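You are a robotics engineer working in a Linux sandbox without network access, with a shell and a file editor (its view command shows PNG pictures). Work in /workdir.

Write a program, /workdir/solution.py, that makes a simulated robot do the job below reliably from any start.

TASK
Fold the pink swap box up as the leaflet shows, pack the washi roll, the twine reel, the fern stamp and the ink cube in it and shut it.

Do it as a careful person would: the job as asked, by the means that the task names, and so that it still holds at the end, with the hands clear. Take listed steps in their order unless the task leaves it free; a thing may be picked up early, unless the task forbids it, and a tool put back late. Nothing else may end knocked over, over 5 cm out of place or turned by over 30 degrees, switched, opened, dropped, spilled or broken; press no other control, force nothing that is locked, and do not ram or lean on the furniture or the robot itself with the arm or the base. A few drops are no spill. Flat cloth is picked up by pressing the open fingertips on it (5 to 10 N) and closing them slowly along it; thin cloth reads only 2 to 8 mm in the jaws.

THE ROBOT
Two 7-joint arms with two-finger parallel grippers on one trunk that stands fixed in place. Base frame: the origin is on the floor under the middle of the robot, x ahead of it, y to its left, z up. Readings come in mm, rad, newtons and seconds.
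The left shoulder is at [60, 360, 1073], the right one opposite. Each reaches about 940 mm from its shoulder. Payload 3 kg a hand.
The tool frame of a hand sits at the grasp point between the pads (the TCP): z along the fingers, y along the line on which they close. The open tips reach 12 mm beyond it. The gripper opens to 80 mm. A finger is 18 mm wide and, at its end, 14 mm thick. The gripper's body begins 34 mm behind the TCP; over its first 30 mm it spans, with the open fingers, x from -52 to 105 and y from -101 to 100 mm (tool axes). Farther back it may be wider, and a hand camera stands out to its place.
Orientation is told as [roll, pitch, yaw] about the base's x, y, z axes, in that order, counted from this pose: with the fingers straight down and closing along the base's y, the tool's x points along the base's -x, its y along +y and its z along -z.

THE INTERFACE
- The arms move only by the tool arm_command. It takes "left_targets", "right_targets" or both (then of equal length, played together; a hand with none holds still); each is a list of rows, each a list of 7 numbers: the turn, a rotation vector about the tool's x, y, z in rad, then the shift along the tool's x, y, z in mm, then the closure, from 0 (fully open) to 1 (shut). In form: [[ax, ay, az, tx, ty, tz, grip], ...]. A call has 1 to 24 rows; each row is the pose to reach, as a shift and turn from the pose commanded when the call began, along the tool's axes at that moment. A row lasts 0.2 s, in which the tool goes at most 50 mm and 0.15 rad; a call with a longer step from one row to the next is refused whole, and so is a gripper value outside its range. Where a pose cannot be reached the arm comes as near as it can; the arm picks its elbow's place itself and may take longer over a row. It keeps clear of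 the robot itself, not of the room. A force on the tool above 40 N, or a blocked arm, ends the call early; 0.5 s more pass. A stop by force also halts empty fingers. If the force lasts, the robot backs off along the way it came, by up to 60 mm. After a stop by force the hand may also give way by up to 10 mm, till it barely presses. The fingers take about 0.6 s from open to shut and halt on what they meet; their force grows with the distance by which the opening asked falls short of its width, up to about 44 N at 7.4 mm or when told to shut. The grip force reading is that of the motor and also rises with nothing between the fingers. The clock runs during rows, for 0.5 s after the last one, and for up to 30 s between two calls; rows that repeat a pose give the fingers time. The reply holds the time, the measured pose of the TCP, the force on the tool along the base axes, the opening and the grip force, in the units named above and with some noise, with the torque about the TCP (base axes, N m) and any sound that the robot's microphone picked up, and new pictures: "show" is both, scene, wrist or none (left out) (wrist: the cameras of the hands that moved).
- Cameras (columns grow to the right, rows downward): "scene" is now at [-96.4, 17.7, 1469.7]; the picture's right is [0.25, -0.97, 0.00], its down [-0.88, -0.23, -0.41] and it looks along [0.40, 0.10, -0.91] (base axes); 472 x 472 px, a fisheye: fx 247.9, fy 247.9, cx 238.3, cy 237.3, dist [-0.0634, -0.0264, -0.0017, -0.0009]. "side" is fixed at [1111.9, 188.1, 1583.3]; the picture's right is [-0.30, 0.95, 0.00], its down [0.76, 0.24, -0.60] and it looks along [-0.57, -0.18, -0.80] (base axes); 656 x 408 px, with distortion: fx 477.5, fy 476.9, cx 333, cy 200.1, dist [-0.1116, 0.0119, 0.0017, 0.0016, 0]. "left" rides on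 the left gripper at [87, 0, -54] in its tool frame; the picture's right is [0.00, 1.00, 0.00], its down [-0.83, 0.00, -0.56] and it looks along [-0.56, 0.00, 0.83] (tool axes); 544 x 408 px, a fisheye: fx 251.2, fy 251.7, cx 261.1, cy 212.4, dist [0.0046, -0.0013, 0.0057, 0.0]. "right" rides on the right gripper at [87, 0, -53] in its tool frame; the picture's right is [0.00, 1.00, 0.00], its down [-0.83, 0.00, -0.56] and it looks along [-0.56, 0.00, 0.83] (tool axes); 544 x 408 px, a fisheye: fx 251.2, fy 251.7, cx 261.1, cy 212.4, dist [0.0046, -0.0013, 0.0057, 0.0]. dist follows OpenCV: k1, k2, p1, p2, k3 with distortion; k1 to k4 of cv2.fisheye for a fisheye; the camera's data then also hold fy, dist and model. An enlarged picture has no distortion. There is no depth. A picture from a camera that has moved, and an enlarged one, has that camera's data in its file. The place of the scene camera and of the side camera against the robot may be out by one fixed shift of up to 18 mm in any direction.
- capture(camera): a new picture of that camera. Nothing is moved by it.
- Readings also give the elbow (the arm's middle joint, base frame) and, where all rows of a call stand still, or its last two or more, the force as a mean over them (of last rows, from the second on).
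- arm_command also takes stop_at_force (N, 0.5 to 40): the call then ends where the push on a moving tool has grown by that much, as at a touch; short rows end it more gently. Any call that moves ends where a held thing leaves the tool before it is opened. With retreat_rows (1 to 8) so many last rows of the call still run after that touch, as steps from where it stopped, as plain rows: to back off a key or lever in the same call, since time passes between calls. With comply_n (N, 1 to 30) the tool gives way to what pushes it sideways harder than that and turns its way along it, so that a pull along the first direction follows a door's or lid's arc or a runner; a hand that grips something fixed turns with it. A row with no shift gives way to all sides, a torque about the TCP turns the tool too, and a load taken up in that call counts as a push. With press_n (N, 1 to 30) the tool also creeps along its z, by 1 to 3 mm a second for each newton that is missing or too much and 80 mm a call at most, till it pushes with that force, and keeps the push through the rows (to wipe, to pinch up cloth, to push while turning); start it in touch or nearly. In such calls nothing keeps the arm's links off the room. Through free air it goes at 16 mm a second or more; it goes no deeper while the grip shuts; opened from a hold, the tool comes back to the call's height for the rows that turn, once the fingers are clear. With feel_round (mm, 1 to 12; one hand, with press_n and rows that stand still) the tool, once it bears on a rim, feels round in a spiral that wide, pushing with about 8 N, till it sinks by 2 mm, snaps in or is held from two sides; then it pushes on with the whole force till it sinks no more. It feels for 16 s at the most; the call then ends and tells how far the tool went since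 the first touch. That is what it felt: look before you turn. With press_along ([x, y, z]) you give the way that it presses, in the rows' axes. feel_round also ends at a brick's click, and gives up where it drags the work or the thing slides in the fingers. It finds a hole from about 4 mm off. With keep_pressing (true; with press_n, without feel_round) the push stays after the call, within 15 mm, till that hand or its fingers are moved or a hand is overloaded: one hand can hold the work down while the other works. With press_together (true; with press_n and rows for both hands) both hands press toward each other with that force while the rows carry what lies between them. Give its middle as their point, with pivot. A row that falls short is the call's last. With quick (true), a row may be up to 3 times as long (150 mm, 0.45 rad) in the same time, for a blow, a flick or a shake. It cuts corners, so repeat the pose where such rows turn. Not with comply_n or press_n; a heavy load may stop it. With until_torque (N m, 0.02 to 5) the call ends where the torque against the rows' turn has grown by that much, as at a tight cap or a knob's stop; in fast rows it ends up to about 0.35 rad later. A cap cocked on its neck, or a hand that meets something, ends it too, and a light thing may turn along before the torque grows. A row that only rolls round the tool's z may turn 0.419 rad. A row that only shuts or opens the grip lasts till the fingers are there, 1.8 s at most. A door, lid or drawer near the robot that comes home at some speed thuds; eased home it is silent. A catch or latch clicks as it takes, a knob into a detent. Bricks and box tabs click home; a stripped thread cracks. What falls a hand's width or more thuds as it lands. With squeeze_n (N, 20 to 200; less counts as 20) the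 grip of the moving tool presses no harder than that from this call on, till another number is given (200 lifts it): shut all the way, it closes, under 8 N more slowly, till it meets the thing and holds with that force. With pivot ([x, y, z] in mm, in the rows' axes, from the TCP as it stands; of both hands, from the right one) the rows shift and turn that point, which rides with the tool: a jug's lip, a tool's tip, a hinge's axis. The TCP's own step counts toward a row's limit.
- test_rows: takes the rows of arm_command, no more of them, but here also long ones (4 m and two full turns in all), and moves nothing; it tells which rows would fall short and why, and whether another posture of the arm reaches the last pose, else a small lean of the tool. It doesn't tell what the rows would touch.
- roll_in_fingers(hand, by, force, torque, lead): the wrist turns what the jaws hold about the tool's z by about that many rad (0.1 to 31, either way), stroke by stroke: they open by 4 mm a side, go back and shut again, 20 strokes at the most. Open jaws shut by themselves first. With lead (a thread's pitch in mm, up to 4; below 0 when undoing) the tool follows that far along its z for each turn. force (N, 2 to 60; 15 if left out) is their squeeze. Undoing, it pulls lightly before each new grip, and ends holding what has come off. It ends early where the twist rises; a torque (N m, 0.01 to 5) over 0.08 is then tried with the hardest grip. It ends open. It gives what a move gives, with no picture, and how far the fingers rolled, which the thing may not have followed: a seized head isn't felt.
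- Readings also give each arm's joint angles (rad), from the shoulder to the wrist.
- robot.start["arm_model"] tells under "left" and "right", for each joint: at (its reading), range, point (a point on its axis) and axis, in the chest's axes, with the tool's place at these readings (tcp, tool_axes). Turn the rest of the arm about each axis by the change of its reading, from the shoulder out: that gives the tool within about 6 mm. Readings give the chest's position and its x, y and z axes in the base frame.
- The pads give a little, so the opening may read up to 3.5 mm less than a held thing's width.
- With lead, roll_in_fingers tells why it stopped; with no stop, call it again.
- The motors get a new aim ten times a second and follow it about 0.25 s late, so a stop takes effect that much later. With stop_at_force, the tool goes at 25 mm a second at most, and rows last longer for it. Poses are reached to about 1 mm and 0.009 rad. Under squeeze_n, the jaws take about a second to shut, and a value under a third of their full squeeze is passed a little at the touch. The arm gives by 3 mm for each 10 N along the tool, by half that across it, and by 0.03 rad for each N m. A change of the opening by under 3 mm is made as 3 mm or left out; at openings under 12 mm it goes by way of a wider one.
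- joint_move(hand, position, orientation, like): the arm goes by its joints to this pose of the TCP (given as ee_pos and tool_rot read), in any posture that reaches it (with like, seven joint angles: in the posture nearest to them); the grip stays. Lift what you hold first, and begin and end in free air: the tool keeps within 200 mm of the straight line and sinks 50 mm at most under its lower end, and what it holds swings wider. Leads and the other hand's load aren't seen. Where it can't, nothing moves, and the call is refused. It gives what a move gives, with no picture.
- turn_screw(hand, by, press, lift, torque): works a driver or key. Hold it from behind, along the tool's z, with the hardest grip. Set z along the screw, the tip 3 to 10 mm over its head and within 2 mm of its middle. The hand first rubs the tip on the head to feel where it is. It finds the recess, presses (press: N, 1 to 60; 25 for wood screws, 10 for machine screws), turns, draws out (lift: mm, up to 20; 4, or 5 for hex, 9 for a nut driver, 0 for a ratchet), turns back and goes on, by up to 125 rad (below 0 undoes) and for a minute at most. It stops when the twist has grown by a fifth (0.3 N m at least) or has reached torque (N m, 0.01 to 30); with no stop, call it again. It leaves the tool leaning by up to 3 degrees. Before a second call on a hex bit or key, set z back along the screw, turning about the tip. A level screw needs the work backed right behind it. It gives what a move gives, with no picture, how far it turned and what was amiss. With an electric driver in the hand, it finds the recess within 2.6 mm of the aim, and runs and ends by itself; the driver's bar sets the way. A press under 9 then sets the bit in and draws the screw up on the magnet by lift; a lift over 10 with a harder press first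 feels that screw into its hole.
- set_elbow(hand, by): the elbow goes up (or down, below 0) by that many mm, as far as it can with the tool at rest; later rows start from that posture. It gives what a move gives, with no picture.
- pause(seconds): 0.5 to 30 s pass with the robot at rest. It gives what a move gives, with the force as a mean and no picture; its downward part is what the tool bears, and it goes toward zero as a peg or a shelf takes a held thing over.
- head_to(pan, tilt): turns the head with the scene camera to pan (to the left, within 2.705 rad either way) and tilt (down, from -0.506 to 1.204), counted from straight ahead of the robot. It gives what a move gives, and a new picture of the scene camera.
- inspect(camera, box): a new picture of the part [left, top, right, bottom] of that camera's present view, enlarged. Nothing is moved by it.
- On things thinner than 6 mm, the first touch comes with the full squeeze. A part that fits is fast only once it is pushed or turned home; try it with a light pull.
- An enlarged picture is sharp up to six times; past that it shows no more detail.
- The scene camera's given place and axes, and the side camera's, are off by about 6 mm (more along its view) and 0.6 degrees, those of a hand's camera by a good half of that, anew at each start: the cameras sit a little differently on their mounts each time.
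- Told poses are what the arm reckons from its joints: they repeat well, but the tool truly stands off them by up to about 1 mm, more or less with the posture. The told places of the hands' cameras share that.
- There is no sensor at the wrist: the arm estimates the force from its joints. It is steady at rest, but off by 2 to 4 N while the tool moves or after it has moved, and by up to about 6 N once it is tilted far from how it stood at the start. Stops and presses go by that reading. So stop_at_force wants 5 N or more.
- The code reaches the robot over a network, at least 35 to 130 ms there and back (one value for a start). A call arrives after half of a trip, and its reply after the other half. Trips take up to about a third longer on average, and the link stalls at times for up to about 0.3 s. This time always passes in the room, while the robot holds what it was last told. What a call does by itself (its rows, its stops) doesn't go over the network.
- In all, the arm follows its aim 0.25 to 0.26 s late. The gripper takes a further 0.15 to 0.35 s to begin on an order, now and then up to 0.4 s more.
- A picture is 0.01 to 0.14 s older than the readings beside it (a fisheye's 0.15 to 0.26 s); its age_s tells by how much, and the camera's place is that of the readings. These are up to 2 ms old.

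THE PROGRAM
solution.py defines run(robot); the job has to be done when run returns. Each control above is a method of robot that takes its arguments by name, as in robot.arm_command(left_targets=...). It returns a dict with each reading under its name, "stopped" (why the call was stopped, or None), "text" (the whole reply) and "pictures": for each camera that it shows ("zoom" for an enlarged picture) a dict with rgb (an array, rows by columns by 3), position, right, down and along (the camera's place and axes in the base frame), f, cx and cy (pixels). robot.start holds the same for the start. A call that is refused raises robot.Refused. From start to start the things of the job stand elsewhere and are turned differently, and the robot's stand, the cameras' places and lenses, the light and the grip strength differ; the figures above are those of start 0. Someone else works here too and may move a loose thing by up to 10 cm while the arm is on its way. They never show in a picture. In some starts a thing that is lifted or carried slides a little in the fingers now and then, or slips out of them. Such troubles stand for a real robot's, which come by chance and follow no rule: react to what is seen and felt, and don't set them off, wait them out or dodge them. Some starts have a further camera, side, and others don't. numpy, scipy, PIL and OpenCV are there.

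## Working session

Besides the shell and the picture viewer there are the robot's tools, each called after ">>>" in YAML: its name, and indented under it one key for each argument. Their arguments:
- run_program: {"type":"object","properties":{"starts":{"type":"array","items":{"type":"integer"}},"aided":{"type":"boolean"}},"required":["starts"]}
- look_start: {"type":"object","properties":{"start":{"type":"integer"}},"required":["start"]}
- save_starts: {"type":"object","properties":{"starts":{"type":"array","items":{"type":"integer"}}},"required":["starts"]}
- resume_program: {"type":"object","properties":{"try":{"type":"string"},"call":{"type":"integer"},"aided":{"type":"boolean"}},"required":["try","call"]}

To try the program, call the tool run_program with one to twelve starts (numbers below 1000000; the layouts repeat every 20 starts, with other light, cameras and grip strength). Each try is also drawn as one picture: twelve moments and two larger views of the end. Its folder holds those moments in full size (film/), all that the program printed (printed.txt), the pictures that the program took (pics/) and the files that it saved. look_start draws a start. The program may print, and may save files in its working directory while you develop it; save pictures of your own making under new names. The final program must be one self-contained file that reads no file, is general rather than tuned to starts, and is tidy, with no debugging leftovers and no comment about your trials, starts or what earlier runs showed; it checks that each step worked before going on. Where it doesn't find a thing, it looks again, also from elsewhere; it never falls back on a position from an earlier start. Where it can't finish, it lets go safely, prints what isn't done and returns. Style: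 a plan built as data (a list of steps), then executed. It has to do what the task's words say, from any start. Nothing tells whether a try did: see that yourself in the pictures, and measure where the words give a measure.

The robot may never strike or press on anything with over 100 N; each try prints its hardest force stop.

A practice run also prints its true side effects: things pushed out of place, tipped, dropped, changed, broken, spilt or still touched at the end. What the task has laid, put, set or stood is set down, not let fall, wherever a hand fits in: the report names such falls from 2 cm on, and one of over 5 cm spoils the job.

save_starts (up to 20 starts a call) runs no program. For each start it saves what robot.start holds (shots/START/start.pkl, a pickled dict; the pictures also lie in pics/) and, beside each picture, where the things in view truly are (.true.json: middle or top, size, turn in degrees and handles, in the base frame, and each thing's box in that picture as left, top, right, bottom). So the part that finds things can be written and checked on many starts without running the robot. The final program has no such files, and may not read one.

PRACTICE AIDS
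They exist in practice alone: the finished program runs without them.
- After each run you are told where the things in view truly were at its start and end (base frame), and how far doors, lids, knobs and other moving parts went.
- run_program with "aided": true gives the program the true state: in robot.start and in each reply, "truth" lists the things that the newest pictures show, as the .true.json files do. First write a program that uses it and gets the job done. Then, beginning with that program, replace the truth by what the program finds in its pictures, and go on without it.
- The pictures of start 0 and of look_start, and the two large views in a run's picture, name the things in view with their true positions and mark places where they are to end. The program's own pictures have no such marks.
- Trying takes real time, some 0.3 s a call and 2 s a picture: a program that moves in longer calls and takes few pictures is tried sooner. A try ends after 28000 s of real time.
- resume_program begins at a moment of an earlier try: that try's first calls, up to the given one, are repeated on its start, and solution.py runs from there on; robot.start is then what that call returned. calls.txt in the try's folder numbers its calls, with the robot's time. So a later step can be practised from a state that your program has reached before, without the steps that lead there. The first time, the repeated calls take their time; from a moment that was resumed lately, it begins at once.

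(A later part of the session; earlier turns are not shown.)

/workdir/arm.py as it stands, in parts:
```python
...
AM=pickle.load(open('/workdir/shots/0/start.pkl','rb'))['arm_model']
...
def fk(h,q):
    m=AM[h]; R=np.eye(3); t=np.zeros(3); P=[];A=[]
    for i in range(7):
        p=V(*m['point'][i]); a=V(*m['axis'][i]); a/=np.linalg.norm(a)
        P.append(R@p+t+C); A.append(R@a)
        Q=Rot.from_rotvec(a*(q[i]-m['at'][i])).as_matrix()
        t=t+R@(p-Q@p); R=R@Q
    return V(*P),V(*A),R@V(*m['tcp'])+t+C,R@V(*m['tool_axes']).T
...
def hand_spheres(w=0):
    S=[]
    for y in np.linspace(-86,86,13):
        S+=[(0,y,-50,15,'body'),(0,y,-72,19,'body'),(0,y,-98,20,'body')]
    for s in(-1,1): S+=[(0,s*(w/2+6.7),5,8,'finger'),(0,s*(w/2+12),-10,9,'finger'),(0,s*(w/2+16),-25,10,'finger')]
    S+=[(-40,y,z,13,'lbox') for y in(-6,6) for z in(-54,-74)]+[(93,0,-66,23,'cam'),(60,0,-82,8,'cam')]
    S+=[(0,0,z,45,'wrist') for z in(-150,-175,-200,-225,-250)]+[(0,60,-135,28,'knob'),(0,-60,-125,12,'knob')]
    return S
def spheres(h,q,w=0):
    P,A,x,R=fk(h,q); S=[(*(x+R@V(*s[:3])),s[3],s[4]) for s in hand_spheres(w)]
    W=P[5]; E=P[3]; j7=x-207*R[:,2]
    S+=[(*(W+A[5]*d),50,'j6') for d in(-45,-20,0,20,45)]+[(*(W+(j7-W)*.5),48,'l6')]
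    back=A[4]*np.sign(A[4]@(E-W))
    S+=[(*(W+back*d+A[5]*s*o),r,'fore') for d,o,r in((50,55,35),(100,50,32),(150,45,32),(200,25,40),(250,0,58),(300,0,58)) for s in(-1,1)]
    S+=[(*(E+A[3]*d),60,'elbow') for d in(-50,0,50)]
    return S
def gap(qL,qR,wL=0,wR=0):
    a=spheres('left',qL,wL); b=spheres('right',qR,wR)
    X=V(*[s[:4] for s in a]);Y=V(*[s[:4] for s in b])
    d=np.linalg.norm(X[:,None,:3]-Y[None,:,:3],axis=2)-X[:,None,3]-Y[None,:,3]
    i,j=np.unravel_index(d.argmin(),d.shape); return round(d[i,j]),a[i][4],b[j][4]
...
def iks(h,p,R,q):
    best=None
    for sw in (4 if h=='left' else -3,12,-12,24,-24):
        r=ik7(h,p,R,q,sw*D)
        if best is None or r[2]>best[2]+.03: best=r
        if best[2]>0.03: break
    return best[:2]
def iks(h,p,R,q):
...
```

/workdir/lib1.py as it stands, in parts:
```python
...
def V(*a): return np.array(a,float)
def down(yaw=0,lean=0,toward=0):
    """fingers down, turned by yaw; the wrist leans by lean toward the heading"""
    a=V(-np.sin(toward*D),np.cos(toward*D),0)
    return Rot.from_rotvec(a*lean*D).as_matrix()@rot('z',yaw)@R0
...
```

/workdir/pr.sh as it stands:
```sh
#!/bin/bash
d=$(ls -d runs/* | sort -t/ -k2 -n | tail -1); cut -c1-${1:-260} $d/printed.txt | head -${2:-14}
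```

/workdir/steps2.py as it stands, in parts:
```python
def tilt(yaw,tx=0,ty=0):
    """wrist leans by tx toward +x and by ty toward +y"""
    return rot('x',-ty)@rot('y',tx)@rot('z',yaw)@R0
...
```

>>> resume_program:
  try: "runs/031_start0"
  call: 166
  aided: true

```text
start 0: the program ran to its end; ended at 306 s after 13 calls; force stops 0; side effects: none; picture: runs/032_start0/film.png
truly, at the start (base frame, mm): pink swap box middle [646.0, 144.0, 761.0], turned -1.0 degrees; washi roll middle [679.0, -223.0, 774.0], turned -100.0 degrees; pink swap box inside top [646.0, 146.0, 763.0], turned -1.0 degrees; twine reel middle [665.0, -301.0, 779.0], turned -100.0 degrees; fern stamp middle [601.0, -209.0, 775.0], turned -96.0 degrees; ink cube middle [587.0, -287.0, 774.0], turned -105.0 degrees; pink swap box back wall middle [647.0, 245.0, 761.0], turned to -0.0 degrees (shut 90.0, open 0.0); box leaflet middle [855.0, 217.0, 883.0], turned -89.0 degrees; pink swap box right side middle [742.0, 143.0, 761.0], turned to 0.0 degrees (shut 90.0, open 0.0); pink swap box left side middle [551.0, 145.0, 761.0], turned to 0.0 degrees (shut 90.0, open 0.0); pink swap box right back ear middle [743.0, 243.0, 761.0], turned to 0.0 degrees (shut 90.0, open 0.0); pink swap box left back ear middle [552.0, 245.0, 761.0], turned to 0.0 degrees (shut 90.0, open 0.0); pink swap box front wall middle [645.0, 43.0, 761.0], turned to -0.0 degrees (shut 90.0, open 0.0); pink swap box lid middle [648.0, 340.0, 761.0], turned to 0.0 degrees (shut 90.0, open 0.0); pink swap box wall top middle [645.0, 19.0, 761.0], turned to 0.0 degrees (shut 90.0, open 0.0); pink swap box right lid wing middle [734.0, 342.0, 761.0], turned to 0.0 degrees (shut 90.0,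 open 0.0)
truly, at the end (base frame, mm): pink swap box middle [549.0, 140.0, 762.0], turned 2.0 degrees; washi roll middle [679.0, -223.0, 774.0], turned -100.0 degrees; pink swap box inside top [549.0, 142.0, 763.0], turned 2.0 degrees; twine reel middle [665.0, -301.0, 779.0], turned -100.0 degrees; fern stamp middle [601.0, -209.0, 775.0], turned -96.0 degrees; ink cube middle [587.0, -287.0, 774.0], turned -105.0 degrees; pink swap box right back ear middle [597.0, 218.0, 783.0], turned to 87.7 degrees (shut 90.0, open 0.0); pink swap box back wall middle [546.0, 241.0, 762.0], turned to -0.0 degrees (shut 90.0, open 0.0); pink swap box left back ear middle [496.0, 213.0, 783.0], turned to 92.0 degrees (shut 90.0, open 0.0); pink swap box lid middle [543.0, 336.0, 761.0], turned to 0.0 degrees (shut 90.0, open 0.0); pink swap box right side middle [623.0, 143.0, 783.0], turned to 88.6 degrees (shut 90.0, open 0.0); pink swap box right lid wing middle [628.0, 342.0, 762.0], turned to 0.0 degrees (shut 90.0, open 0.0); pink swap box wall top middle [551.0, 64.0, 805.0], turned to 80.3 degrees (shut 90.0, open 0.0); pink swap box left side middle [474.0, 138.0, 783.0], turned to 88.6 degrees (shut 90.0, open 0.0); pink swap box front wall middle [551.0, 61.0, 783.0], turned to 89.4 degrees (shut 90.0, open 0.0); pink swap box left lid wing middle [457.0, 336.0, 762.0], turned to 0.0 degrees (shut 90.0, open 0.0)
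truly, parts that move: pink swap box back wall turns from 90 (shut) to 0 (open) degrees: -0 at the start, -0 to 0.6 on the way, -0 at the end; pink swap box right side turns from 90 (shut) to 0 (open) degrees: 0 at the start, 0 to 90.4 on the way, 88.6 at the end; pink swap box left side turns from 90 (shut) to 0 (open) degrees: 0 at the start, 0 to 90.2 on the way, 88.6 at the end; pink swap box right back ear turns from 90 (shut) to 0 (open) degrees: 0 at the start, 0 to 87.8 on the way, 87.7 at the end; pink swap box left back ear turns from 90 (shut) to 0 (open) degrees: 0 at the start, 0 to 92.1 on the way, 92 at the end; pink swap box front wall turns from 90 (shut) to 0 (open) degrees: -0 at the start, -0 to 90.1 on the way, 89.4 at the end; pink swap box lid turns from 90 (shut) to 0 (open) degrees: 0 at the start, 0 to 0.2 on the way, 0 at the end; pink swap box wall top turns from 90 (shut) to 0 (open) degrees: 0 at the start, 0 to 97.5 on the way, 80.3 at the end
292.0 start l tip[12.  99.8  5.3] F[-3.7 -0.5 14.3] w59.8 r tip[  1.  -75.6  22.7] F[-0.7  2.1  1.9] w9.4 frontwall=89.9 innerwall=109.6 Lbackear=92.0 Lside=88.1 Rbackear=87.8 Rfrontear=89.6 Rside=88.1 walltop=70.5 | box [549.0, 140.0, 761.0] 2.0 tilt 0
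293.2 down 21 gf16.4 r tip[  1.  -75.6  22.7] F[1.  2.1 5. ] w9.4 frontwall=89.9 innerwall=109.5 Lbackear=92.0 Lside=88.2 Rbackear=87.7 Rfrontear=89.6 Rside=88.2 walltop=70.5 | box [549.0, 140.0, 761.0] 2.0 tilt 0
294.4 down 19 gf16.3 r tip[  1.  -75.6  22.7] F[-0.7  0.6  9.2] w9.4 frontwall=89.9 innerwall=109.5 Lbackear=92.0 Lside=88.2 Rbackear=87.7 Rfrontear=89.6 Rside=88.2 walltop=70.6 | box [549.0, 140.0, 761.0] 2.0 tilt 0
   OFF right 5.6
295.5 down 17 gf16.6 r tip[  1.1 -75.6  22.5] F[-2.7 -0.8 13.3] w9.4 frontwall=89.9 innerwall=108.2 Lbackear=92.0 Lside=88.2 Rbackear=87.7 Rfrontear=89.6 Rside=88.2 walltop=71.9 | box [549.0, 140.0, 761.0] 2.0 tilt 0
   OFF right 6.7
296.8 down 15 gf17.2 r tip[  1.3 -75.7  21.6] F[-3.7 -1.6 15.1] w9.4 frontwall=89.7 innerwall=100.7 Lbackear=92.0 Lside=88.6 Rbackear=87.7 Rfrontear=89.6 Rside=88.6 walltop=79.7 | box [549.0, 140.0, 761.0] 2.0 tilt 0
   >> ['heard: click, click']
   OFF right 8.5
298.0 down 13 gf17.3 r tip[  1.3 -75.5  21.4] F[-5.3 -2.7 19.3] w9.4 frontwall=90.0 innerwall=99.9 Lbackear=92.0 Lside=88.6 Rbackear=87.7 Rfrontear=89.8 Rside=88.6 walltop=80.6 | box [549.0, 140.0, 761.0] 2.0 tilt 0
   OFF right 9.5
299.1 down 11 gf17.0 r tip[  1.5 -75.6  20.4] F[-5.6 -2.7 19.5] w9.4 frontwall=89.9 innerwall=99.9 Lbackear=92.0 Lside=88.6 Rbackear=87.7 Rfrontear=89.8 Rside=88.6 walltop=80.6 | box [549.0, 140.0, 761.0] 2.0 tilt 0
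   OFF right 9.7
302.8 off r tip[ -0.  -75.8  64.8] F[-3.  -1.4  0.5] w39.6 frontwall=89.4 innerwall=98.6 Lbackear=92.0 Lside=88.6 Rbackear=87.7 Rfrontear=89.5 Rside=88.6 walltop=80.3 | box [549.0, 140.0, 761.0] 2.0 tilt 0
305.5 end l tip[ 11.8 100.2  68.6] F[ 0.4  0.8 -1.7] w59.8 r tip[ -29.8 -200.1   99.6] F[-1.1  0.1  0.8] w39.6 frontwall=89.4 Lbackear=92.0 Lside=88.6 Rbackear=87.7 Rside=88.6 walltop=80.3 | box [549.0, 140.0, 762.0] 2.0 tilt 0
```

```bash
cd /workdir; ./pr.sh 300 20
```

```text
292.0 start l tip[12.  99.8  5.3] F[-3.7 -0.5 14.3] w59.8 r tip[  1.  -75.6  22.7] F[-0.7  2.1  1.9] w9.4 frontwall=89.9 innerwall=109.6 Lbackear=92.0 Lside=88.1 Rbackear=87.8 Rfrontear=89.6 Rside=88.1 walltop=70.5 | box [549.0, 140.0, 761.0] 2.0 tilt 0
293.2 down 21 gf16.4 r tip[  1.  -75.6  22.7] F[1.  2.1 5. ] w9.4 frontwall=89.9 innerwall=109.5 Lbackear=92.0 Lside=88.2 Rbackear=87.7 Rfrontear=89.6 Rside=88.2 walltop=70.5 | box [549.0, 140.0, 761.0] 2.0 tilt 0
294.4 down 19 gf16.3 r tip[  1.  -75.6  22.7] F[-0.7  0.6  9.2] w9.4 frontwall=89.9 innerwall=109.5 Lbackear=92.0 Lside=88.2 Rbackear=87.7 Rfrontear=89.6 Rside=88.2 walltop=70.6 | box [549.0, 140.0, 761.0] 2.0 tilt 0
   OFF right 5.6
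295.5 down 17 gf16.6 r tip[  1.1 -75.6  22.5] F[-2.7 -0.8 13.3] w9.4 frontwall=89.9 innerwall=108.2 Lbackear=92.0 Lside=88.2 Rbackear=87.7 Rfrontear=89.6 Rside=88.2 walltop=71.9 | box [549.0, 140.0, 761.0] 2.0 tilt 0
   OFF right 6.7
296.8 down 15 gf17.2 r tip[  1.3 -75.7  21.6] F[-3.7 -1.6 15.1] w9.4 frontwall=89.7 innerwall=100.7 Lbackear=92.0 Lside=88.6 Rbackear=87.7 Rfrontear=89.6 Rside=88.6 walltop=79.7 | box [549.0, 140.0, 761.0] 2.0 tilt 0
   >> ['heard: click, click']
   OFF right 8.5
298.0 down 13 gf17.3 r tip[  1.3 -75.5  21.4] F[-5.3 -2.7 19.3] w9.4 frontwall=90.0 innerwall=99.9 Lbackear=92.0 Lside=88.6 Rbackear=87.7 Rfrontear=89.8 Rside=88.6 walltop=80.6 | box [549.0, 140.0, 761.0] 2.0 tilt 0
   OFF right 9.5
299.1 down 11 gf17.0 r tip[  1.5 -75.6  20.4] F[-5.6 -2.7 19.5] w9.4 frontwall=89.9 innerwall=99.9 Lbackear=92.0 Lside=88.6 Rbackear=87.7 Rfrontear=89.8 Rside=88.6 walltop=80.6 | box [549.0, 140.0, 761.0] 2.0 tilt 0
   OFF right 9.7
302.8 off r tip[ -0.  -75.8  64.8] F[-3.  -1.4  0.5] w39.6 frontwall=89.4 innerwall=98.6 Lbackear=92.0 Lside=88.6 Rbackear=87.7 Rfrontear=89.5 Rside=88.6 walltop=80.3 | box [549.0, 140.0, 761.0] 2.0 tilt 0
305.5 end l tip[ 11.8 100.2  68.6] F[ 0.4  0.8 -1.7] w59.8 r tip[ -29.8 -200.1   99.6] F[-1.1  0.1  0.8] w39.6 frontwall=89.4 Lbackear=92.0 Lside=88.6 Rbackear=87.7 Rside=88.6 walltop=80.3 | box [549.0, 140.0, 762.0] 2.0 tilt 0
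```

```bash
cd /workdir; cat lay.py; python3 lay.py; cat arm.py; cat fake.py; cat t1.py
```

```text
import glob,json,numpy as np
def truth(k):
    T={}
    for f in sorted(glob.glob(f'/workdir/shots/{k}/**/*.true.json',recursive=True)):
        d=json.load(open(f))
        for x in (d['things'] if isinstance(d,dict) else d): T[x['name']]=x
    return T
if __name__=='__main__':
  for k in range(20):
    T=truth(k); b=T['pink swap box']; l=T.get('box leaflet',dict(centre=[0,0],yaw=0)); its=[T[n]['centre'] for n in('washi roll','twine reel','fern stamp','ink cube') if n in T]
    c=np.mean(its,0); y=T['washi roll']['yaw']*np.pi/180; e=85*(abs(np.cos(y))+abs(np.sin(y)))
    print(k,'edge~',round(l['centre'][0]-357),'box',b['centre'][:2],b['yaw'],'leaf',l['centre'][:2],l['yaw'],'tray',c[:2].round(),len(its),'ymax',round(c[1]+e),'xmin',round(c[0]-e),'yaw',T['washi roll']['yaw'])
0 edge~ 498 box [646.0, 144.0] -1.0 leaf [855.0, 217.0] -89.0 tray [ 633. -255.] 4 ymax -157 xmin 535 yaw -100.0
1 edge~ 408 box [557.0, 241.0] 14.0 leaf [765.0, 300.0] -90.0 tray [ 543. -126.] 4 ymax -37 xmin 454 yaw -177.0
2 edge~ -357 box [637.0, 154.0] -6.0 leaf [0, 0] 0 tray [ 627. -107.] 4 ymax -18 xmin 538 yaw -3.0
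3 edge~ 558 box [725.0, 219.0] -1.0 leaf [915.0, 300.0] -90.0 tray [ 698. -125.] 4 ymax -34 xmin 607 yaw 4.0
4 edge~ 458 box [580.0, 232.0] 25.0 leaf [815.0, 300.0] -90.0 tray [562. -99.] 4 ymax -2 xmin 465 yaw -81.0
5 edge~ -357 box [502.0, 80.0] -1.0 leaf [0, 0] 0 tray [ 474. -252.] 4 ymax -136 xmin 357 yaw 30.0
6 edge~ 358 box [524.0, 226.0] -1.0 leaf [715.0, 350.0] -90.0 tray [ 482. -132.] 4 ymax -23 xmin 373 yaw -20.0
7 edge~ 400 box [541.0, 128.0] 6.0 leaf [757.0, 256.0] -91.0 tray [ 536. -151.] 4 ymax -47 xmin 432 yaw -105.0
8 edge~ 508 box [650.0, 86.0] -2.0 leaf [865.0, 250.0] -90.0 tray [ 628. -214.] 4 ymax -110 xmin 524 yaw -105.0
9 edge~ 408 box [530.0, 87.0] 18.0 leaf [765.0, 250.0] -90.0 tray [ 490. -190.] 4 ymax -99 xmin 400 yaw -176.0
10 edge~ -357 box [712.0, 87.0] 12.0 leaf [0, 0] 0 tray [ 699. -252.] 4 ymax -160 xmin 607 yaw -5.0
11 edge~ 398 box [555.0, 222.0] -7.0 leaf [755.0, 238.0] -90.0 tray [ 516. -160.] 4 ymax -50 xmin 406 yaw -112.0
12 edge~ 448 box [612.0, 49.0] -1.0 leaf [805.0, 209.0] -89.0 tray [ 600. -267.] 4 ymax -175 xmin 508 yaw -5.0
13 edge~ 358 box [495.0, 162.0] 5.0 leaf [715.0, 250.0] -90.0 tray [ 479. -138.] 4 ymax -49 xmin 390 yaw -93.0
14 edge~ -357 box [599.0, 263.0] -5.0 leaf [0, 0] 0 tray [590. -46.] 4 ymax 41 xmin 502 yaw -92.0
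15 edge~ -357 box [629.0, 235.0] 2.0 leaf [0, 0] 0 tray [638. -40.] 4 ymax 48 xmin 551 yaw -92.0
16 edge~ 448 box [589.0, 172.0] 13.0 leaf [805.0, 252.0] -89.0 tray [ 583. -138.] 4 ymax -49 xmin 494 yaw -87.0
17 edge~ 458 box [586.0, 40.0] 13.0 leaf [815.0, 150.0] -90.0 tray [ 552. -279.] 4 ymax -186 xmin 459 yaw -96.0
18 edge~ 508 box [632.0, 141.0] 10.0 leaf [865.0, 250.0] -90.0 tray [ 625. -143.] 4 ymax -58 xmin 540 yaw -90.0
19 edge~ -357 box [630.0, 188.0] 8.0 leaf [0, 0] 0 tray [ 635. -140.] 4 ymax -55 xmin 550 yaw -90.0
import pickle,numpy as np
from lib1 import *
AM=pickle.load(open('/workdir/shots/0/start.pkl','rb'))['arm_model']
C=V(0,0,1073.1)
def fk(h,q):
    m=AM[h]; R=np.eye(3); t=np.zeros(3); P=[];A=[]
    for i in range(7):
        p=V(*m['point'][i]); a=V(*m['axis'][i]); a/=np.linalg.norm(a)
        P.append(R@p+t+C); A.append(R@a)
        Q=Rot.from_rotvec(a*(q[i]-m['at'][i])).as_matrix()
        t=t+R@(p-Q@p); R=R@Q
    return V(*P),V(*A),R@V(*m['tcp'])+t+C,R@V(*m['tool_axes']).T
def ik(h,p,R,q,it=30,qn=None,k=0.0):
    q=V(*q); rg=V(*AM[h]['range'])
    for _ in range(it):
        P,A,x,Rx=fk(h,q); e=np.r_[(p-x)/300,Rot.from_matrix(R@Rx.T).as_rotvec()]
        J=np.r_[np.cross(A,x-P).T/300,A.T]; Ji=J.T@np.linalg.inv(J@J.T+1e-4*np.eye(6))
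        d=Ji@e
        if qn is not None: d+=k*(np.eye(7)-Ji@J)@(qn-q)
        q=np.clip(q+d*min(1,0.3/(abs(d).max()+1e-9)),rg[:,0],rg[:,1])
        if qn is None and abs(e).max()<1e-4: break
    P,A,x,Rx=fk(h,q)
    return q,np.linalg.norm(p-x)+300*Rot.from_matrix(R@Rx.T).magnitude()
def hand_spheres(w=0):
    S=[]
    for y in np.linspace(-86,86,13):
        S+=[(0,y,-50,15,'body'),(0,y,-72,19,'body'),(0,y,-98,20,'body')]
    for s in(-1,1): S+=[(0,s*(w/2+6.7),5,8,'finger'),(0,s*(w/2+12),-10,9,'finger'),(0,s*(w/2+16),-25,10,'finger')]
    S+=[(-40,y,z,13,'lbox') for y in(-6,6) for z in(-54,-74)]+[(93,0,-66,23,'cam'),(60,0,-82,8,'cam')]
    S+=[(0,0,z,45,'wrist') for z in(-150,-175,-200,-225,-250)]+[(0,60,-135,28,'knob'),(0,-60,-125,12,'knob')]
    return S
def spheres(h,q,w=0):
    P,A,x,R=fk(h,q); S=[(*(x+R@V(*s[:3])),s[3],s[4]) for s in hand_spheres(w)]
    W=P[5]; E=P[3]; j7=x-207*R[:,2]
    S+=[(*(W+A[5]*d),50,'j6') for d in(-45,-20,0,20,45)]+[(*(W+(j7-W)*.5),48,'l6')]
    back=A[4]*np.sign(A[4]@(E-W))
    S+=[(*(W+back*d+A[5]*s*o),r,'fore') for d,o,r in((50,55,35),(100,50,32),(150,45,32),(200,25,40),(250,0,58),(300,0,58)) for s in(-1,1)]
    S+=[(*(E+A[3]*d),60,'elbow') for d in(-50,0,50)]
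    return S
def gap(qL,qR,wL=0,wR=0):
    a=spheres('left',qL,wL); b=spheres('right',qR,wR)
    X=V(*[s[:4] for s in a]);Y=V(*[s[:4] for s in b])
    d=np.linalg.norm(X[:,None,:3]-Y[None,:,:3],axis=2)-X[:,None,3]-Y[None,:,3]
    i,j=np.unravel_index(d.argmin(),d.shape); return round(d[i,j]),a[i][4],b[j][4]
def swivel(P):
    S=P[1];W=P[5];E=P[3]; u=(W-S)/np.linalg.norm(W-S); e=(E-S)-((E-S)@u)*u; z=V(0,0,1)-u[2]*u; z/=np.linalg.norm(z); y=np.cross(z,u)
    return np.arctan2(e@y,e@z),u,e
def ik7(h,p,R,q,sw=0.):
    q=V(*q); rg=V(*AM[h]['range'])
    for _ in range(40):
        P,A,x,Rx=fk(h,q); e=np.r_[(p-x)/300,Rot.from_matrix(R@Rx.T).as_rotvec()]
        J=np.r_[np.cross(A,x-P).T/300,A.T]; Ji=J.T@np.linalg.inv(J@J.T+1e-5*np.eye(6)); d=Ji@e
        n=np.linalg.svd(J)[2][-1]; s0=swivel(P)[0]; ds=(swivel(fk(h,q+1e-3*n)[0])[0]-s0)/1e-3
        es=sw-s0; d+=n*np.clip(es*ds/(ds*ds+1e-3),-.2,.2)
        q=q+d*min(1,0.3/(abs(d).max()+1e-9))
        if abs(e).max()<1e-4 and abs(es)<2e-3: break
    P,A,x,Rx=fk(h,q)
    return q,np.linalg.norm(p-x)+300*Rot.from_matrix(R@Rx.T).magnitude(),np.minimum(q-rg[:,0],rg[:,1]-q).min()
def iks(h,p,R,q):
    best=None
    for sw in (4 if h=='left' else -3,12,-12,24,-24):
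        r=ik7(h,p,R,q,sw*D)
        if best is None or r[2]>best[2]+.03: best=r
        if best[2]>0.03: break
    return best[:2]
def iks(h,p,R,q):
    q=V(*q); rg=V(*AM[h]['range']); sw=(4 if h=='left' else -3)*D
    def cost(q):
        m=np.minimum(q-rg[:,0],rg[:,1]-q)
        return (swivel(fk(h,q)[0])[0]-sw)**2+0.01*q[4]**2+30*(np.maximum(0,0.08-m)**2).sum()
    for it in range(14):
        P,A,x,Rx=fk(h,q); e=np.r_[(p-x)/300,Rot.from_matrix(R@Rx.T).as_rotvec()]
        J=np.r_[np.cross(A,x-P).T/300,A.T]; d=J.T@np.linalg.solve(J@J.T+1e-3*np.eye(6),e)
        if it<4:
            n=np.linalg.svd(J)[2][-1]; g=(cost(q+1e-3*n)-cost(q-1e-3*n))/2e-3; d-=n*np.clip(g*.6,-.03,.03)
        elif abs(e).max()<3e-4: break
        q=np.clip(q+d*min(1,0.1/(abs(d).max()+1e-9)),rg[:,0],rg[:,1])
    P,A,x,Rx=fk(h,q)
    return q,np.linalg.norm(p-x)+300*Rot.from_matrix(R@Rx.T).magnitude()
from arm import *
import traceback
class Fake:
    """kinematic stand-in: reports clearances between the arms and to joint limits"""
    def __init__(s,box=(550,170),q=None,verbose=False):
        s.q=q or {h:V(*AM[h]['at']) for h in AM}; s.cmd={h:fk(h,s.q[h])[2:] for h in AM}; s.w={h:80. for h in AM}; s.t=0; s.box=box; s.verbose=verbose
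        s.start=s.reply()
    def reply(s,stopped=None):
        r=dict(stopped=stopped,text='t:',t=s.t,pictures={},truth=[dict(name='pink swap box',centre=[*s.box,761],yaw=0,tilt=0)])
        for h in AM:
            p,R=s.cmd[h]; r[h+'_ee_pos']=p; r[h+'_tool_rot']=Rot.from_matrix(R@R0.T).as_euler('xyz'); r[h+'_width']=s.w[h]; r[h+'_contact_force']=[0,0,0]; r[h+'_joint angles']=s.q[h]; r[h+'_grasp_force']=0
        return r
    def arm_command(s,left_targets=None,right_targets=None,**kw):
        T={h:t for h,t in(('left',left_targets),('right',right_targets)) if t}; c0=dict(s.cmd); worst=(999,); err=0; lim=(9,); stopped=None; low=(999,)
        for i in range(len(next(iter(T.values())))):
            moved=False
            for h in T:
                r=T[h][i]; p,R=c0[h]; new=(p+R@V(*r[3:6]),R@Rot.from_rotvec(r[:3]).as_matrix()); s.w[h]=80*(1-r[6])
                if i and np.allclose(new[0],s.cmd[h][0]) and np.allclose(new[1],s.cmd[h][1]): continue
                moved=True; s.cmd[h]=new
                s.q[h],e=iks(h,*s.cmd[h],s.q[h]); err=max(err,e); rg=V(*AM[h]['range']); m=np.minimum(s.q[h]-rg[:,0],rg[:,1]-s.q[h]); lim=min(lim,(round(float(m.min()),2),h,int(m.argmin())+1))
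                for x in spheres(h,s.q[h],s.w[h]):
                    if x[4]!='finger' and x[0]+x[3]>s.box[0]-40: low=min(low,(round(x[2]-x[3]-760),h,x[4]))
                if 'stop_at_force' in kw and (s.cmd[h][0]+12*s.cmd[h][1][:,2])[2]<763.5: stopped='as much as'
            if moved: worst=min(worst,gap(s.q['left'],s.q['right'],s.w['left'],s.w['right']))
            s.t+=.2
            if stopped: break
        s.t+=.5
        bad=worst[0]<50 or err>2 or lim[0]<0.04 or low[0]<20
        if bad or s.verbose:
            fr=[f for f in traceback.extract_stack() if 'steps' in f.filename or f.filename=='<stdin>'][-1]
            print(f"   {fr.name}:{fr.lineno}",'/'.join(T),'gap',worst,'err',round(err),'lim',lim,'low',low,*(['\n      ',np.round(s.q['left'],2),np.round(s.q['right'],2)] if s.verbose else []))
        return s.reply(stopped)
    def pause(s,seconds): s.t+=seconds; return s.reply()
    def capture(s,camera): return s.reply()
def fakebot(edge,Y=170,**k):
    b=Bot(Fake((edge+40,Y),**k)); b.zoom=lambda *a,**k:None; b.say=lambda *a,**k:None; b.frame(); return b
from fake import *
import sys
for edge,Y in eval(__import__("os").environ.get("T","((355,182),(420,170),(500,253),(558,171))")):
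    print('EDGE',edge,Y)
    g=dict(globals()); [exec(compile(open(f).read(),f,'exec'),g) for f in sorted(__import__('glob').glob('steps[0-9].py'))]; g['EDGE']=edge
    b=fakebot(edge,Y); b.go('left',(0,20,60),down(0))
    [g[f](b) for f in sys.argv[1:]]
```

```bash
cd /workdir; cat > srch.py <<'E'
from arm import *
import itertools
exec(open('steps2.py').read())
Q0={h:V(*AM[h]['at']) for h in AM}
def solve(h,p,R):
    q=Q0[h].copy(); p0,Ra=fk(h,q)[2:]
    # walk the yaw the allowed way round
    az=np.degrees(np.arctan2(p[1]-(360 if h=='left' else -360),p[0]-60)); yaw=np.degrees(np.arctan2(-R[1,0],-R[0,0]))
    mid=az+(-45 if h=='left' else 45); yaw=(yaw-mid+180)%360-180+mid
    n=10
    for i in range(1,n+1): q,e=iks(h,p0+(p-p0)*i/n,down(yaw*i/n),q)
    for i in range(4): q,e=iks(h,p,R,q)
    rg=V(*AM[h]['range']); m=np.minimum(q-rg[:,0],rg[:,1]-q)
    return q,e,m.min(),m.argmin()+1
def clear(h,q,w,o,edge,walls=True):
    best=(999,)
    for s in spheres(h,q,w):
        if s[4]=='finger': continue
        c=V(*s[:3])-o; r=s[3]
        d=np.hypot(max(0,edge-s[0]),max(0,c[2]))-r; best=min(best,(round(d),s[4],'table'))
        d=((edge+285-s[0])*np.cos(30*D)+c[2]*np.sin(30*D))-r; best=min(best,(round(d),s[4],'leaf'))
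        if walls:
            d=np.linalg.norm(np.maximum(0,np.abs(c-V(0,-1.5,22))-V(75.5,79,22)))-r; best=min(best,(round(d),s[4],'box'))
    return best
CASES=((558,56),(500,138),(358,67))
def test(H,Ws,cases=CASES,IN=40):
    """H=(hand,p,R,pt,w); Ws list of the same"""
    out=[]
    for edge,Y in cases:
        o=V(edge+IN,Y,760); S=[]
        for h,p,R,pt,w in [H]+Ws:
            q,e,m,j=solve(h,o+V(*p)-R@V(*pt),R); S.append((h,q,w,e,m,j,clear(h,q,w,o,edge)))
        G=[gap(*((S[0][1],s[1],S[0][2],s[2]) if H[0]=='left' else (s[1],S[0][1],s[2],S[0][2]))) for s in S[1:]]
        print(' ',edge,Y,'gap',min(G),'| holder err',round(S[0][3]),'lim',round(S[0][4],2),S[0][5],S[0][6],'| worker err',round(max(s[3] for s in S[1:])),'lim',min((round(s[4],2),int(s[5])) for s in S[1:]),min(s[6] for s in S[1:]))
E
python3 - <<'E'
from srch import *
T=(0,0,12)
for hy,hl,hp in ((45,20,(-15,190)),(55,20,(-15,185)),(60,20,(-15,180)),(35,20,(-15,190))):
  for wy,l0,l1,yw in ((0,25,35,238),(-20,25,35,238)):
    print('wing holder',hy,hl,hp,'worker',wy,l0,l1,yw)
    H=('right',(*hp,6),down(hy,hl,hy+180),T,76)
    test(H,[('left',(96,yw,12),down(wy,l0,wy),(9,0,10),0),('left',(70,yw,26),down(wy,l1,wy),(9,0,10),0),('left',(46,yw,10),down(wy,l1,wy),(9,0,10),0)])
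E
```

```text
wing holder 45 20 (-15, 190) worker 0 25 35 238
  558 56 gap (19, 'cam', 'lbox') | holder err 0 lim 0.67 2 (15, 'cam', 'box') | worker err 0 lim (np.float64(0.71), 2) (21, 'lbox', 'table')
  500 138 gap (19, 'cam', 'lbox') | holder err 0 lim 0.55 2 (15, 'cam', 'box') | worker err 0 lim (np.float64(0.91), 2) (21, 'lbox', 'table')
  358 67 gap (19, 'cam', 'lbox') | holder err 0 lim 0.79 6 (15, 'cam', 'box') | worker err 0 lim (np.float64(0.78), 4) (21, 'lbox', 'table')
wing holder 45 20 (-15, 190) worker -20 25 35 238
  558 56 gap (9, 'body', 'body') | holder err 0 lim 0.67 2 (15, 'cam', 'box') | worker err 0 lim (np.float64(0.72), 2) (21, 'lbox', 'table')
  500 138 gap (9, 'body', 'body') | holder err 0 lim 0.55 2 (15, 'cam', 'box') | worker err 0 lim (np.float64(0.93), 2) (21, 'lbox', 'table')
  358 67 gap (9, 'body', 'body') | holder err 0 lim 0.79 6 (15, 'cam', 'box') | worker err 0 lim (np.float64(0.78), 4) (21, 'lbox', 'table')
wing holder 55 20 (-15, 185) worker 0 25 35 238
  558 56 gap (23, 'cam', 'lbox') | holder err 0 lim 0.69 2 (-8, 'cam', 'box') | worker err 0 lim (np.float64(0.71), 2) (21, 'lbox', 'table')
  500 138 gap (23, 'cam', 'lbox') | holder err 0 lim 0.58 2 (-8, 'cam', 'box') | worker err 0 lim (np.float64(0.91), 2) (21, 'lbox', 'table')
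  358 67 gap (23, 'cam', 'lbox') | holder err 0 lim 0.74 6 (-8, 'cam', 'box') | worker err 0 lim (np.float64(0.78), 4) (21, 'lbox', 'table')
wing holder 55 20 (-15, 185) worker -20 25 35 238
  558 56 gap (-1, 'body', 'body') | holder err 0 lim 0.69 2 (-8, 'cam', 'box') | worker err 0 lim (np.float64(0.72), 2) (21, 'lbox', 'table')
  500 138 gap (-1, 'body', 'body') | holder err 0 lim 0.58 2 (-8, 'cam', 'box') | worker err 0 lim (np.float64(0.93), 2) (21, 'lbox', 'table')
  358 67 gap (-1, 'body', 'body') | holder err 0 lim 0.74 6 (-8, 'cam', 'box') | worker err 0 lim (np.float64(0.78), 4) (21, 'lbox', 'table')
wing holder 60 20 (-15, 180) worker 0 25 35 238
  558 56 gap (22, 'body', 'body') | holder err 0 lim 0.7 2 (-18, 'cam', 'box') | worker err 0 lim (np.float64(0.71), 2) (21, 'lbox', 'table')
  500 138 gap (22, 'body', 'body') | holder err 0 lim 0.59 2 (-18, 'cam', 'box') | worker err 0 lim (np.float64(0.91), 2) (21, 'lbox', 'table')
  358 67 gap (22, 'body', 'body') | holder err 0 lim 0.72 6 (-18, 'cam', 'box') | worker err 0 lim (np.float64(0.78), 4) (21, 'lbox', 'table')
wing holder 60 20 (-15, 180) worker -20 25 35 238
  558 56 gap (-5, 'body', 'body') | holder err 0 lim 0.7 2 (-18, 'cam', 'box') | worker err 0 lim (np.float64(0.72), 2) (21, 'lbox', 'table')
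  500 138 gap (-5, 'body', 'body') | holder err 0 lim 0.59 2 (-18, 'cam', 'box') | worker err 0 lim (np.float64(0.93), 2) (21, 'lbox', 'table')
  358 67 gap (-5, 'body', 'body') | holder err 0 lim 0.72 6 (-18, 'cam', 'box') | worker err 0 lim (np.float64(0.78), 4) (21, 'lbox', 'table')
wing holder 35 20 (-15, 190) worker 0 25 35 238
  558 56 gap (18, 'cam', 'lbox') | holder err 0 lim 0.67 2 (21, 'body', 'box') | worker err 0 lim (np.float64(0.71), 2) (21, 'lbox', 'table')
  500 138 gap (18, 'cam', 'lbox') | holder err 0 lim 0.54 2 (21, 'body', 'box') | worker err 0 lim (np.float64(0.91), 2) (21, 'lbox', 'table')
  358 67 gap (18, 'cam', 'lbox') | holder err 0 lim 0.86 6 (21, 'body', 'box') | worker err 0 lim (np.float64(0.78), 4) (21, 'lbox', 'table')
wing holder 35 20 (-15, 190) worker -20 25 35 238
  558 56 gap (24, 'body', 'body') | holder err 0 lim 0.67 2 (21, 'body', 'box') | worker err 0 lim (np.float64(0.72), 2) (21, 'lbox', 'table')
  500 138 gap (24, 'body', 'body') | holder err 0 lim 0.54 2 (21, 'body', 'box') | worker err 0 lim (np.float64(0.93), 2) (21, 'lbox', 'table')
  358 67 gap (24, 'body', 'body') | holder err 0 lim 0.86 6 (21, 'body', 'box') | worker err 0 lim (np.float64(0.78), 4) (21, 'lbox', 'table')
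```

```bash
cd /workdir; cat > srch2.py <<'E'
from arm import *
exec(open('steps2.py').read())
HS={w:V(*[s[:4] for s in hand_spheres(w)]) for w in (0,76)}; NF=np.array([s[4]!='finger' for s in hand_spheres(0)]); NM=[s[4] for s in hand_spheres(0)]
def sph(p,R,pt,w): S=HS[w]; return (S[:,:3]-V(*pt))@R.T+V(*p),S[:,3]
def g2(a,b):
    d=np.linalg.norm(a[0][:,None]-b[0][None],axis=2)-a[1][:,None]-b[1][None]; i,j=np.unravel_index(d.argmin(),d.shape); return d[i,j],NM[i],NM[j]
def env(a,extra=()):
    c,r=a[0][NF],a[1][NF]
    d=[np.hypot(np.maximum(0,-40-c[:,0]),np.maximum(0,c[:,2])),(245-c[:,0])*.866+c[:,2]*.5,np.linalg.norm(np.maximum(0,np.abs(c-V(0,-1.5,22))-V(75.5,79,22)),axis=1)]
    for m,hs in extra: d.append(np.linalg.norm(np.maximum(0,np.abs(c-V(*m))-V(*hs)),axis=1))
    return (np.min(d,0)-r).min()
def reach(p,R):
    """slack of the right arm at the worst tables"""
    out=999
    for edge,Y in ((558,56),(500,138)):
        j7=V(edge+40,Y,760)+V(*p)-219*R[:,2]; S=V(60,-360,1073); u=j7-S; u-=(u@R[:,2])*R[:,2]; u/=np.linalg.norm(u)
        out=min(out,719-np.linalg.norm(j7-88*u-S))
    return out
E
python3 - <<'E'
from srch2 import *
from scipy.optimize import differential_evolution as de
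def ev(v,wbase,verbose=False):
    xh,yh,hy,hl,wy,l1,ty,yw=v
    R=down(hy,hl,hy+180); H=sph((xh,yh,4),R,(0,0,12),76)
    f=[V(xh,yh,0)+s*45*R[:,1] for s in(-1,1)]; f.sort(key=lambda p:p[0])
    P=(22*f[1]-6*V(94,yw,0))/16
    pt=(9 if wbase==0 else -9,0,10)
    Ws=[sph(p,tilt(wbase+wy,l,ty),pt,0) for p,l in(((96,yw,12),25),((70,yw,26),(25+l1)/2),((46,yw,10),l1))]
    G=min(g2(H,w) for w in Ws)
    m=dict(gap=G[0]-35,he=env(H,[((70,205,18),(2,55,18))])-5,we=min(env(w) for w in Ws)-8,reach=reach((xh,yh,4),R)-15,px=P[0]+40,py=P[1]-115,over=(-40-f[0][0]-5)*2)
    if verbose: print(wbase,np.round(v),G[1:],{k:round(x) for k,x in m.items()})
    return -min(m.values())
for wb in (0,180):
  for hyr in((-40,40),(40,130),(130,250)):
    r=de(ev,[(-50,20),(140,240),hyr,(-25,30),(-30,30),(15,40),(-5,15),(175,243)],args=(wb,),maxiter=40,popsize=12,seed=1,polish=False); ev(r.x,wb,True)
E
```

```text
0 [-23. 194.  40.  30. -13.  21.  12. 238.] ('lbox', 'cam') {'gap': 13, 'he': 14, 'we': 13, 'reach': 36, 'px': 13, 'py': 15, 'over': 13}
0 [-23. 192.  44.  30.  -8.  35.   7. 237.] ('body', 'body') {'gap': 15, 'he': 15, 'we': 14, 'reach': 40, 'px': 16, 'py': 16, 'over': 20}
0 [-40. 182. 239. -23. -30.  36.   7. 239.] ('cam', 'cam') {'gap': -3, 'he': 22, 'we': -2, 'reach': 47, 'px': 2, 'py': 14, 'over': 68}
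180 [-22. 193.  40.  28. -14.  23.  12. 236.] ('body', 'body') {'gap': 13, 'he': 14, 'we': 13, 'reach': 35, 'px': 14, 'py': 14, 'over': 13}
180 [-23. 194.  40.  29. -14.  23.  12. 235.] ('body', 'body') {'gap': 13, 'he': 15, 'we': 12, 'reach': 35, 'px': 13, 'py': 17, 'over': 14}
180 [-40. 181. 249. -25.  28.  25.  -1. 212.] ('body', 'lbox') {'gap': 8, 'he': 22, 'we': 11, 'reach': 48, 'px': 8, 'py': 31, 'over': 73}
```

```bash
cd /workdir; python3 - <<'E'
from srch2 import *
from scipy.optimize import differential_evolution as de
RW=((68,205,18),(4,55,18)); TK=((0,266,18),(62,4,18))
def ev(v,wbase,verbose=False):
    xh,yh,hy,hl,wy,l1,tx,xw=v
    xh,yh,hy,hl=-23,193,42,30
    R=down(hy,hl,hy+180); H=sph((xh,yh,4),R,(0,0,12),76)
    pt=(9 if wbase==90 else -9,0,10)
    Ws=[sph(p,tilt(wbase+wy,tx,l),pt,0) for p,l in(((xw,295,12),25),((xw,268,27),(25+l1)/2),((xw,243,10),l1))]
    G=min(g2(H,w) for w in Ws)
    m=dict(gap=G[0]-35,we=min(env(w,[RW]) for w in Ws)-8)
    if verbose: print(wbase,np.round(v),G[1:],{k:round(x) for k,x in m.items()})
    return -min(m.values())
for wb in (90,-90):
    r=de(ev,[(-50,20),(140,240),(0,1),(-25,30),(-20,20),(15,35),(-5,10),(30,45)],args=(wb,),maxiter=20,popsize=8,seed=1,polish=False); ev(r.x,wb,True)
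    ev([0,0,0,0,0,25,0,40],wb,True)
def ev(v,wbase,wh,verbose=False):
    xh,yh,hy,hl,wy,l1,ty,yw=v
    R=down(hy,hl,hy+180); H=sph((xh,yh,4),R,(0,0,12),wh)
    f=[V(xh,yh,0)+s*(wh/2+7)*R[:,1] for s in(-1,1)]; f.sort(key=lambda p:p[0])
    pt=(-9 if wbase==0 else 9,0,10)
    P=[(-96,yw,12),(-70,yw,26),(-46,yw,10)]; Rs=[tilt(wbase+wy,-l,ty) for l in(28,(28+l1)/2,l1)]
    Ws=[sph(p,r,pt,0) for p,r in zip(P,Rs)]
    G=min(g2(H,w) for w in Ws)
    Pc=(22*f[0]-6*V(-94,yw,0))/16
    m=dict(gap=G[0]-35,he=env(H,[RW,TK])-5,we=min(env(w,[TK]) for w in Ws)-8,reach=min(reach(p,r) for p,r in zip(P,Rs))-15,px=75-Pc[0],py=(22*max(f[0][1],f[1][1])-6*yw)/16-115,fin=min(min(42-p[0],240-p[1],p[0]+15) for p in f)+10)
    if verbose: print(wbase,wh,np.round(v),G[1:],{k:round(x) for k,x in m.items()})
    return -min(m.values())
for wb in (0,180):
 for wh in (0,76):
  for hyr in((-210,-130),(-130,-50),(-50,50)):
    r=de(ev,[(-10,45),(140,240),hyr,(-25,30),(-30,30),(20,40),(-20,5),(172,243)],args=(wb,wh),maxiter=30,popsize=10,seed=1,polish=False); ev(r.x,wb,wh,True)
E
```

```text
90 [-50. 198.   1.  15.   5.  35.  -1.  44.] ('finger', 'body') {'gap': 9, 'we': 9}
90 [ 0  0  0  0  0 25  0 40] ('lbox', 'cam') {'gap': -4, 'we': 7}
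-90 [-33. 169.   1.  -8. -10.  24.  -5.  45.] ('lbox', 'lbox') {'gap': 8, 'we': 8}
-90 [ 0  0  0  0  0 25  0 40] ('body', 'body') {'gap': 5, 'we': 5}
0 0 [  22.  230. -189.    8.   -7.   39.  -18.  196.] ('lbox', 'body') {'gap': 14, 'he': 9, 'we': 14, 'reach': 51, 'px': 11, 'py': 137, 'fin': 13}
0 0 [  27.  232. -120.    7.   20.   40.   -4.  193.] ('lbox', 'lbox') {'gap': 10, 'he': 9, 'we': 10, 'reach': 31, 'px': 10, 'py': 136, 'fin': 15}
0 0 [ 29. 167.  32. -13. -22.  38.  -3. 212.] ('cam', 'lbox') {'gap': 4, 'he': 6, 'we': 10, 'reach': 9, 'px': 5, 'py': 43, 'fin': 19}
0 76 [  24.  173. -158.   11.   -5.   40.  -14.  229.] ('lbox', 'lbox') {'gap': 9, 'he': 9, 'we': 14, 'reach': 16, 'px': 29, 'py': 95, 'fin': 11}
0 76 [ 14. 167. -57. -25. -17.  38. -17. 195.] ('cam', 'lbox') {'gap': 0, 'he': 4, 'we': 25, 'reach': 50, 'px': 72, 'py': 75, 'fin': 0}
0 76 [ 26. 167.  24. -12.  -4.  40. -15. 240.] ('body', 'lbox') {'gap': 7, 'he': 6, 'we': 12, 'reach': 7, 'px': 30, 'py': 80, 'fin': 8}
180 0 [  26.  234. -144.    8.  -11.   40.  -18.  189.] ('lbox', 'cam') {'gap': 14, 'he': 9, 'we': 14, 'reach': 57, 'px': 10, 'py': 144, 'fin': 10}
180 0 [  28.  234. -129.   11.  -13.   39.  -19.  174.] ('body', 'body') {'gap': 9, 'he': 9, 'we': 9, 'reach': 71, 'px': 9, 'py': 148, 'fin': 11}
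180 0 [ 30. 167.  18. -23.  13.  38.  -5. 223.] ('cam', 'body') {'gap': 1, 'he': 2, 'we': 15, 'reach': 4, 'px': 2, 'py': 41, 'fin': 20}
180 76 [  34.  182. -166.   17.   26.   40.   -3.  215.] ('body', 'cam') {'gap': 8, 'he': 7, 'we': 22, 'reach': 7, 'px': 8, 'py': 115, 'fin': 7}
180 76 [  14.  218. -130.   26.  -20.   32.  -17.  172.] ('body', 'body') {'gap': 4, 'he': 4, 'we': 14, 'reach': 68, 'px': 68, 'py': 159, 'fin': 4}
180 76 [ 34. 173.  18. -24.  20.  40. -10. 231.] ('cam', 'body') {'gap': 3, 'he': 5, 'we': 18, 'reach': 7, 'px': 13, 'py': 95, 'fin': 4}
```

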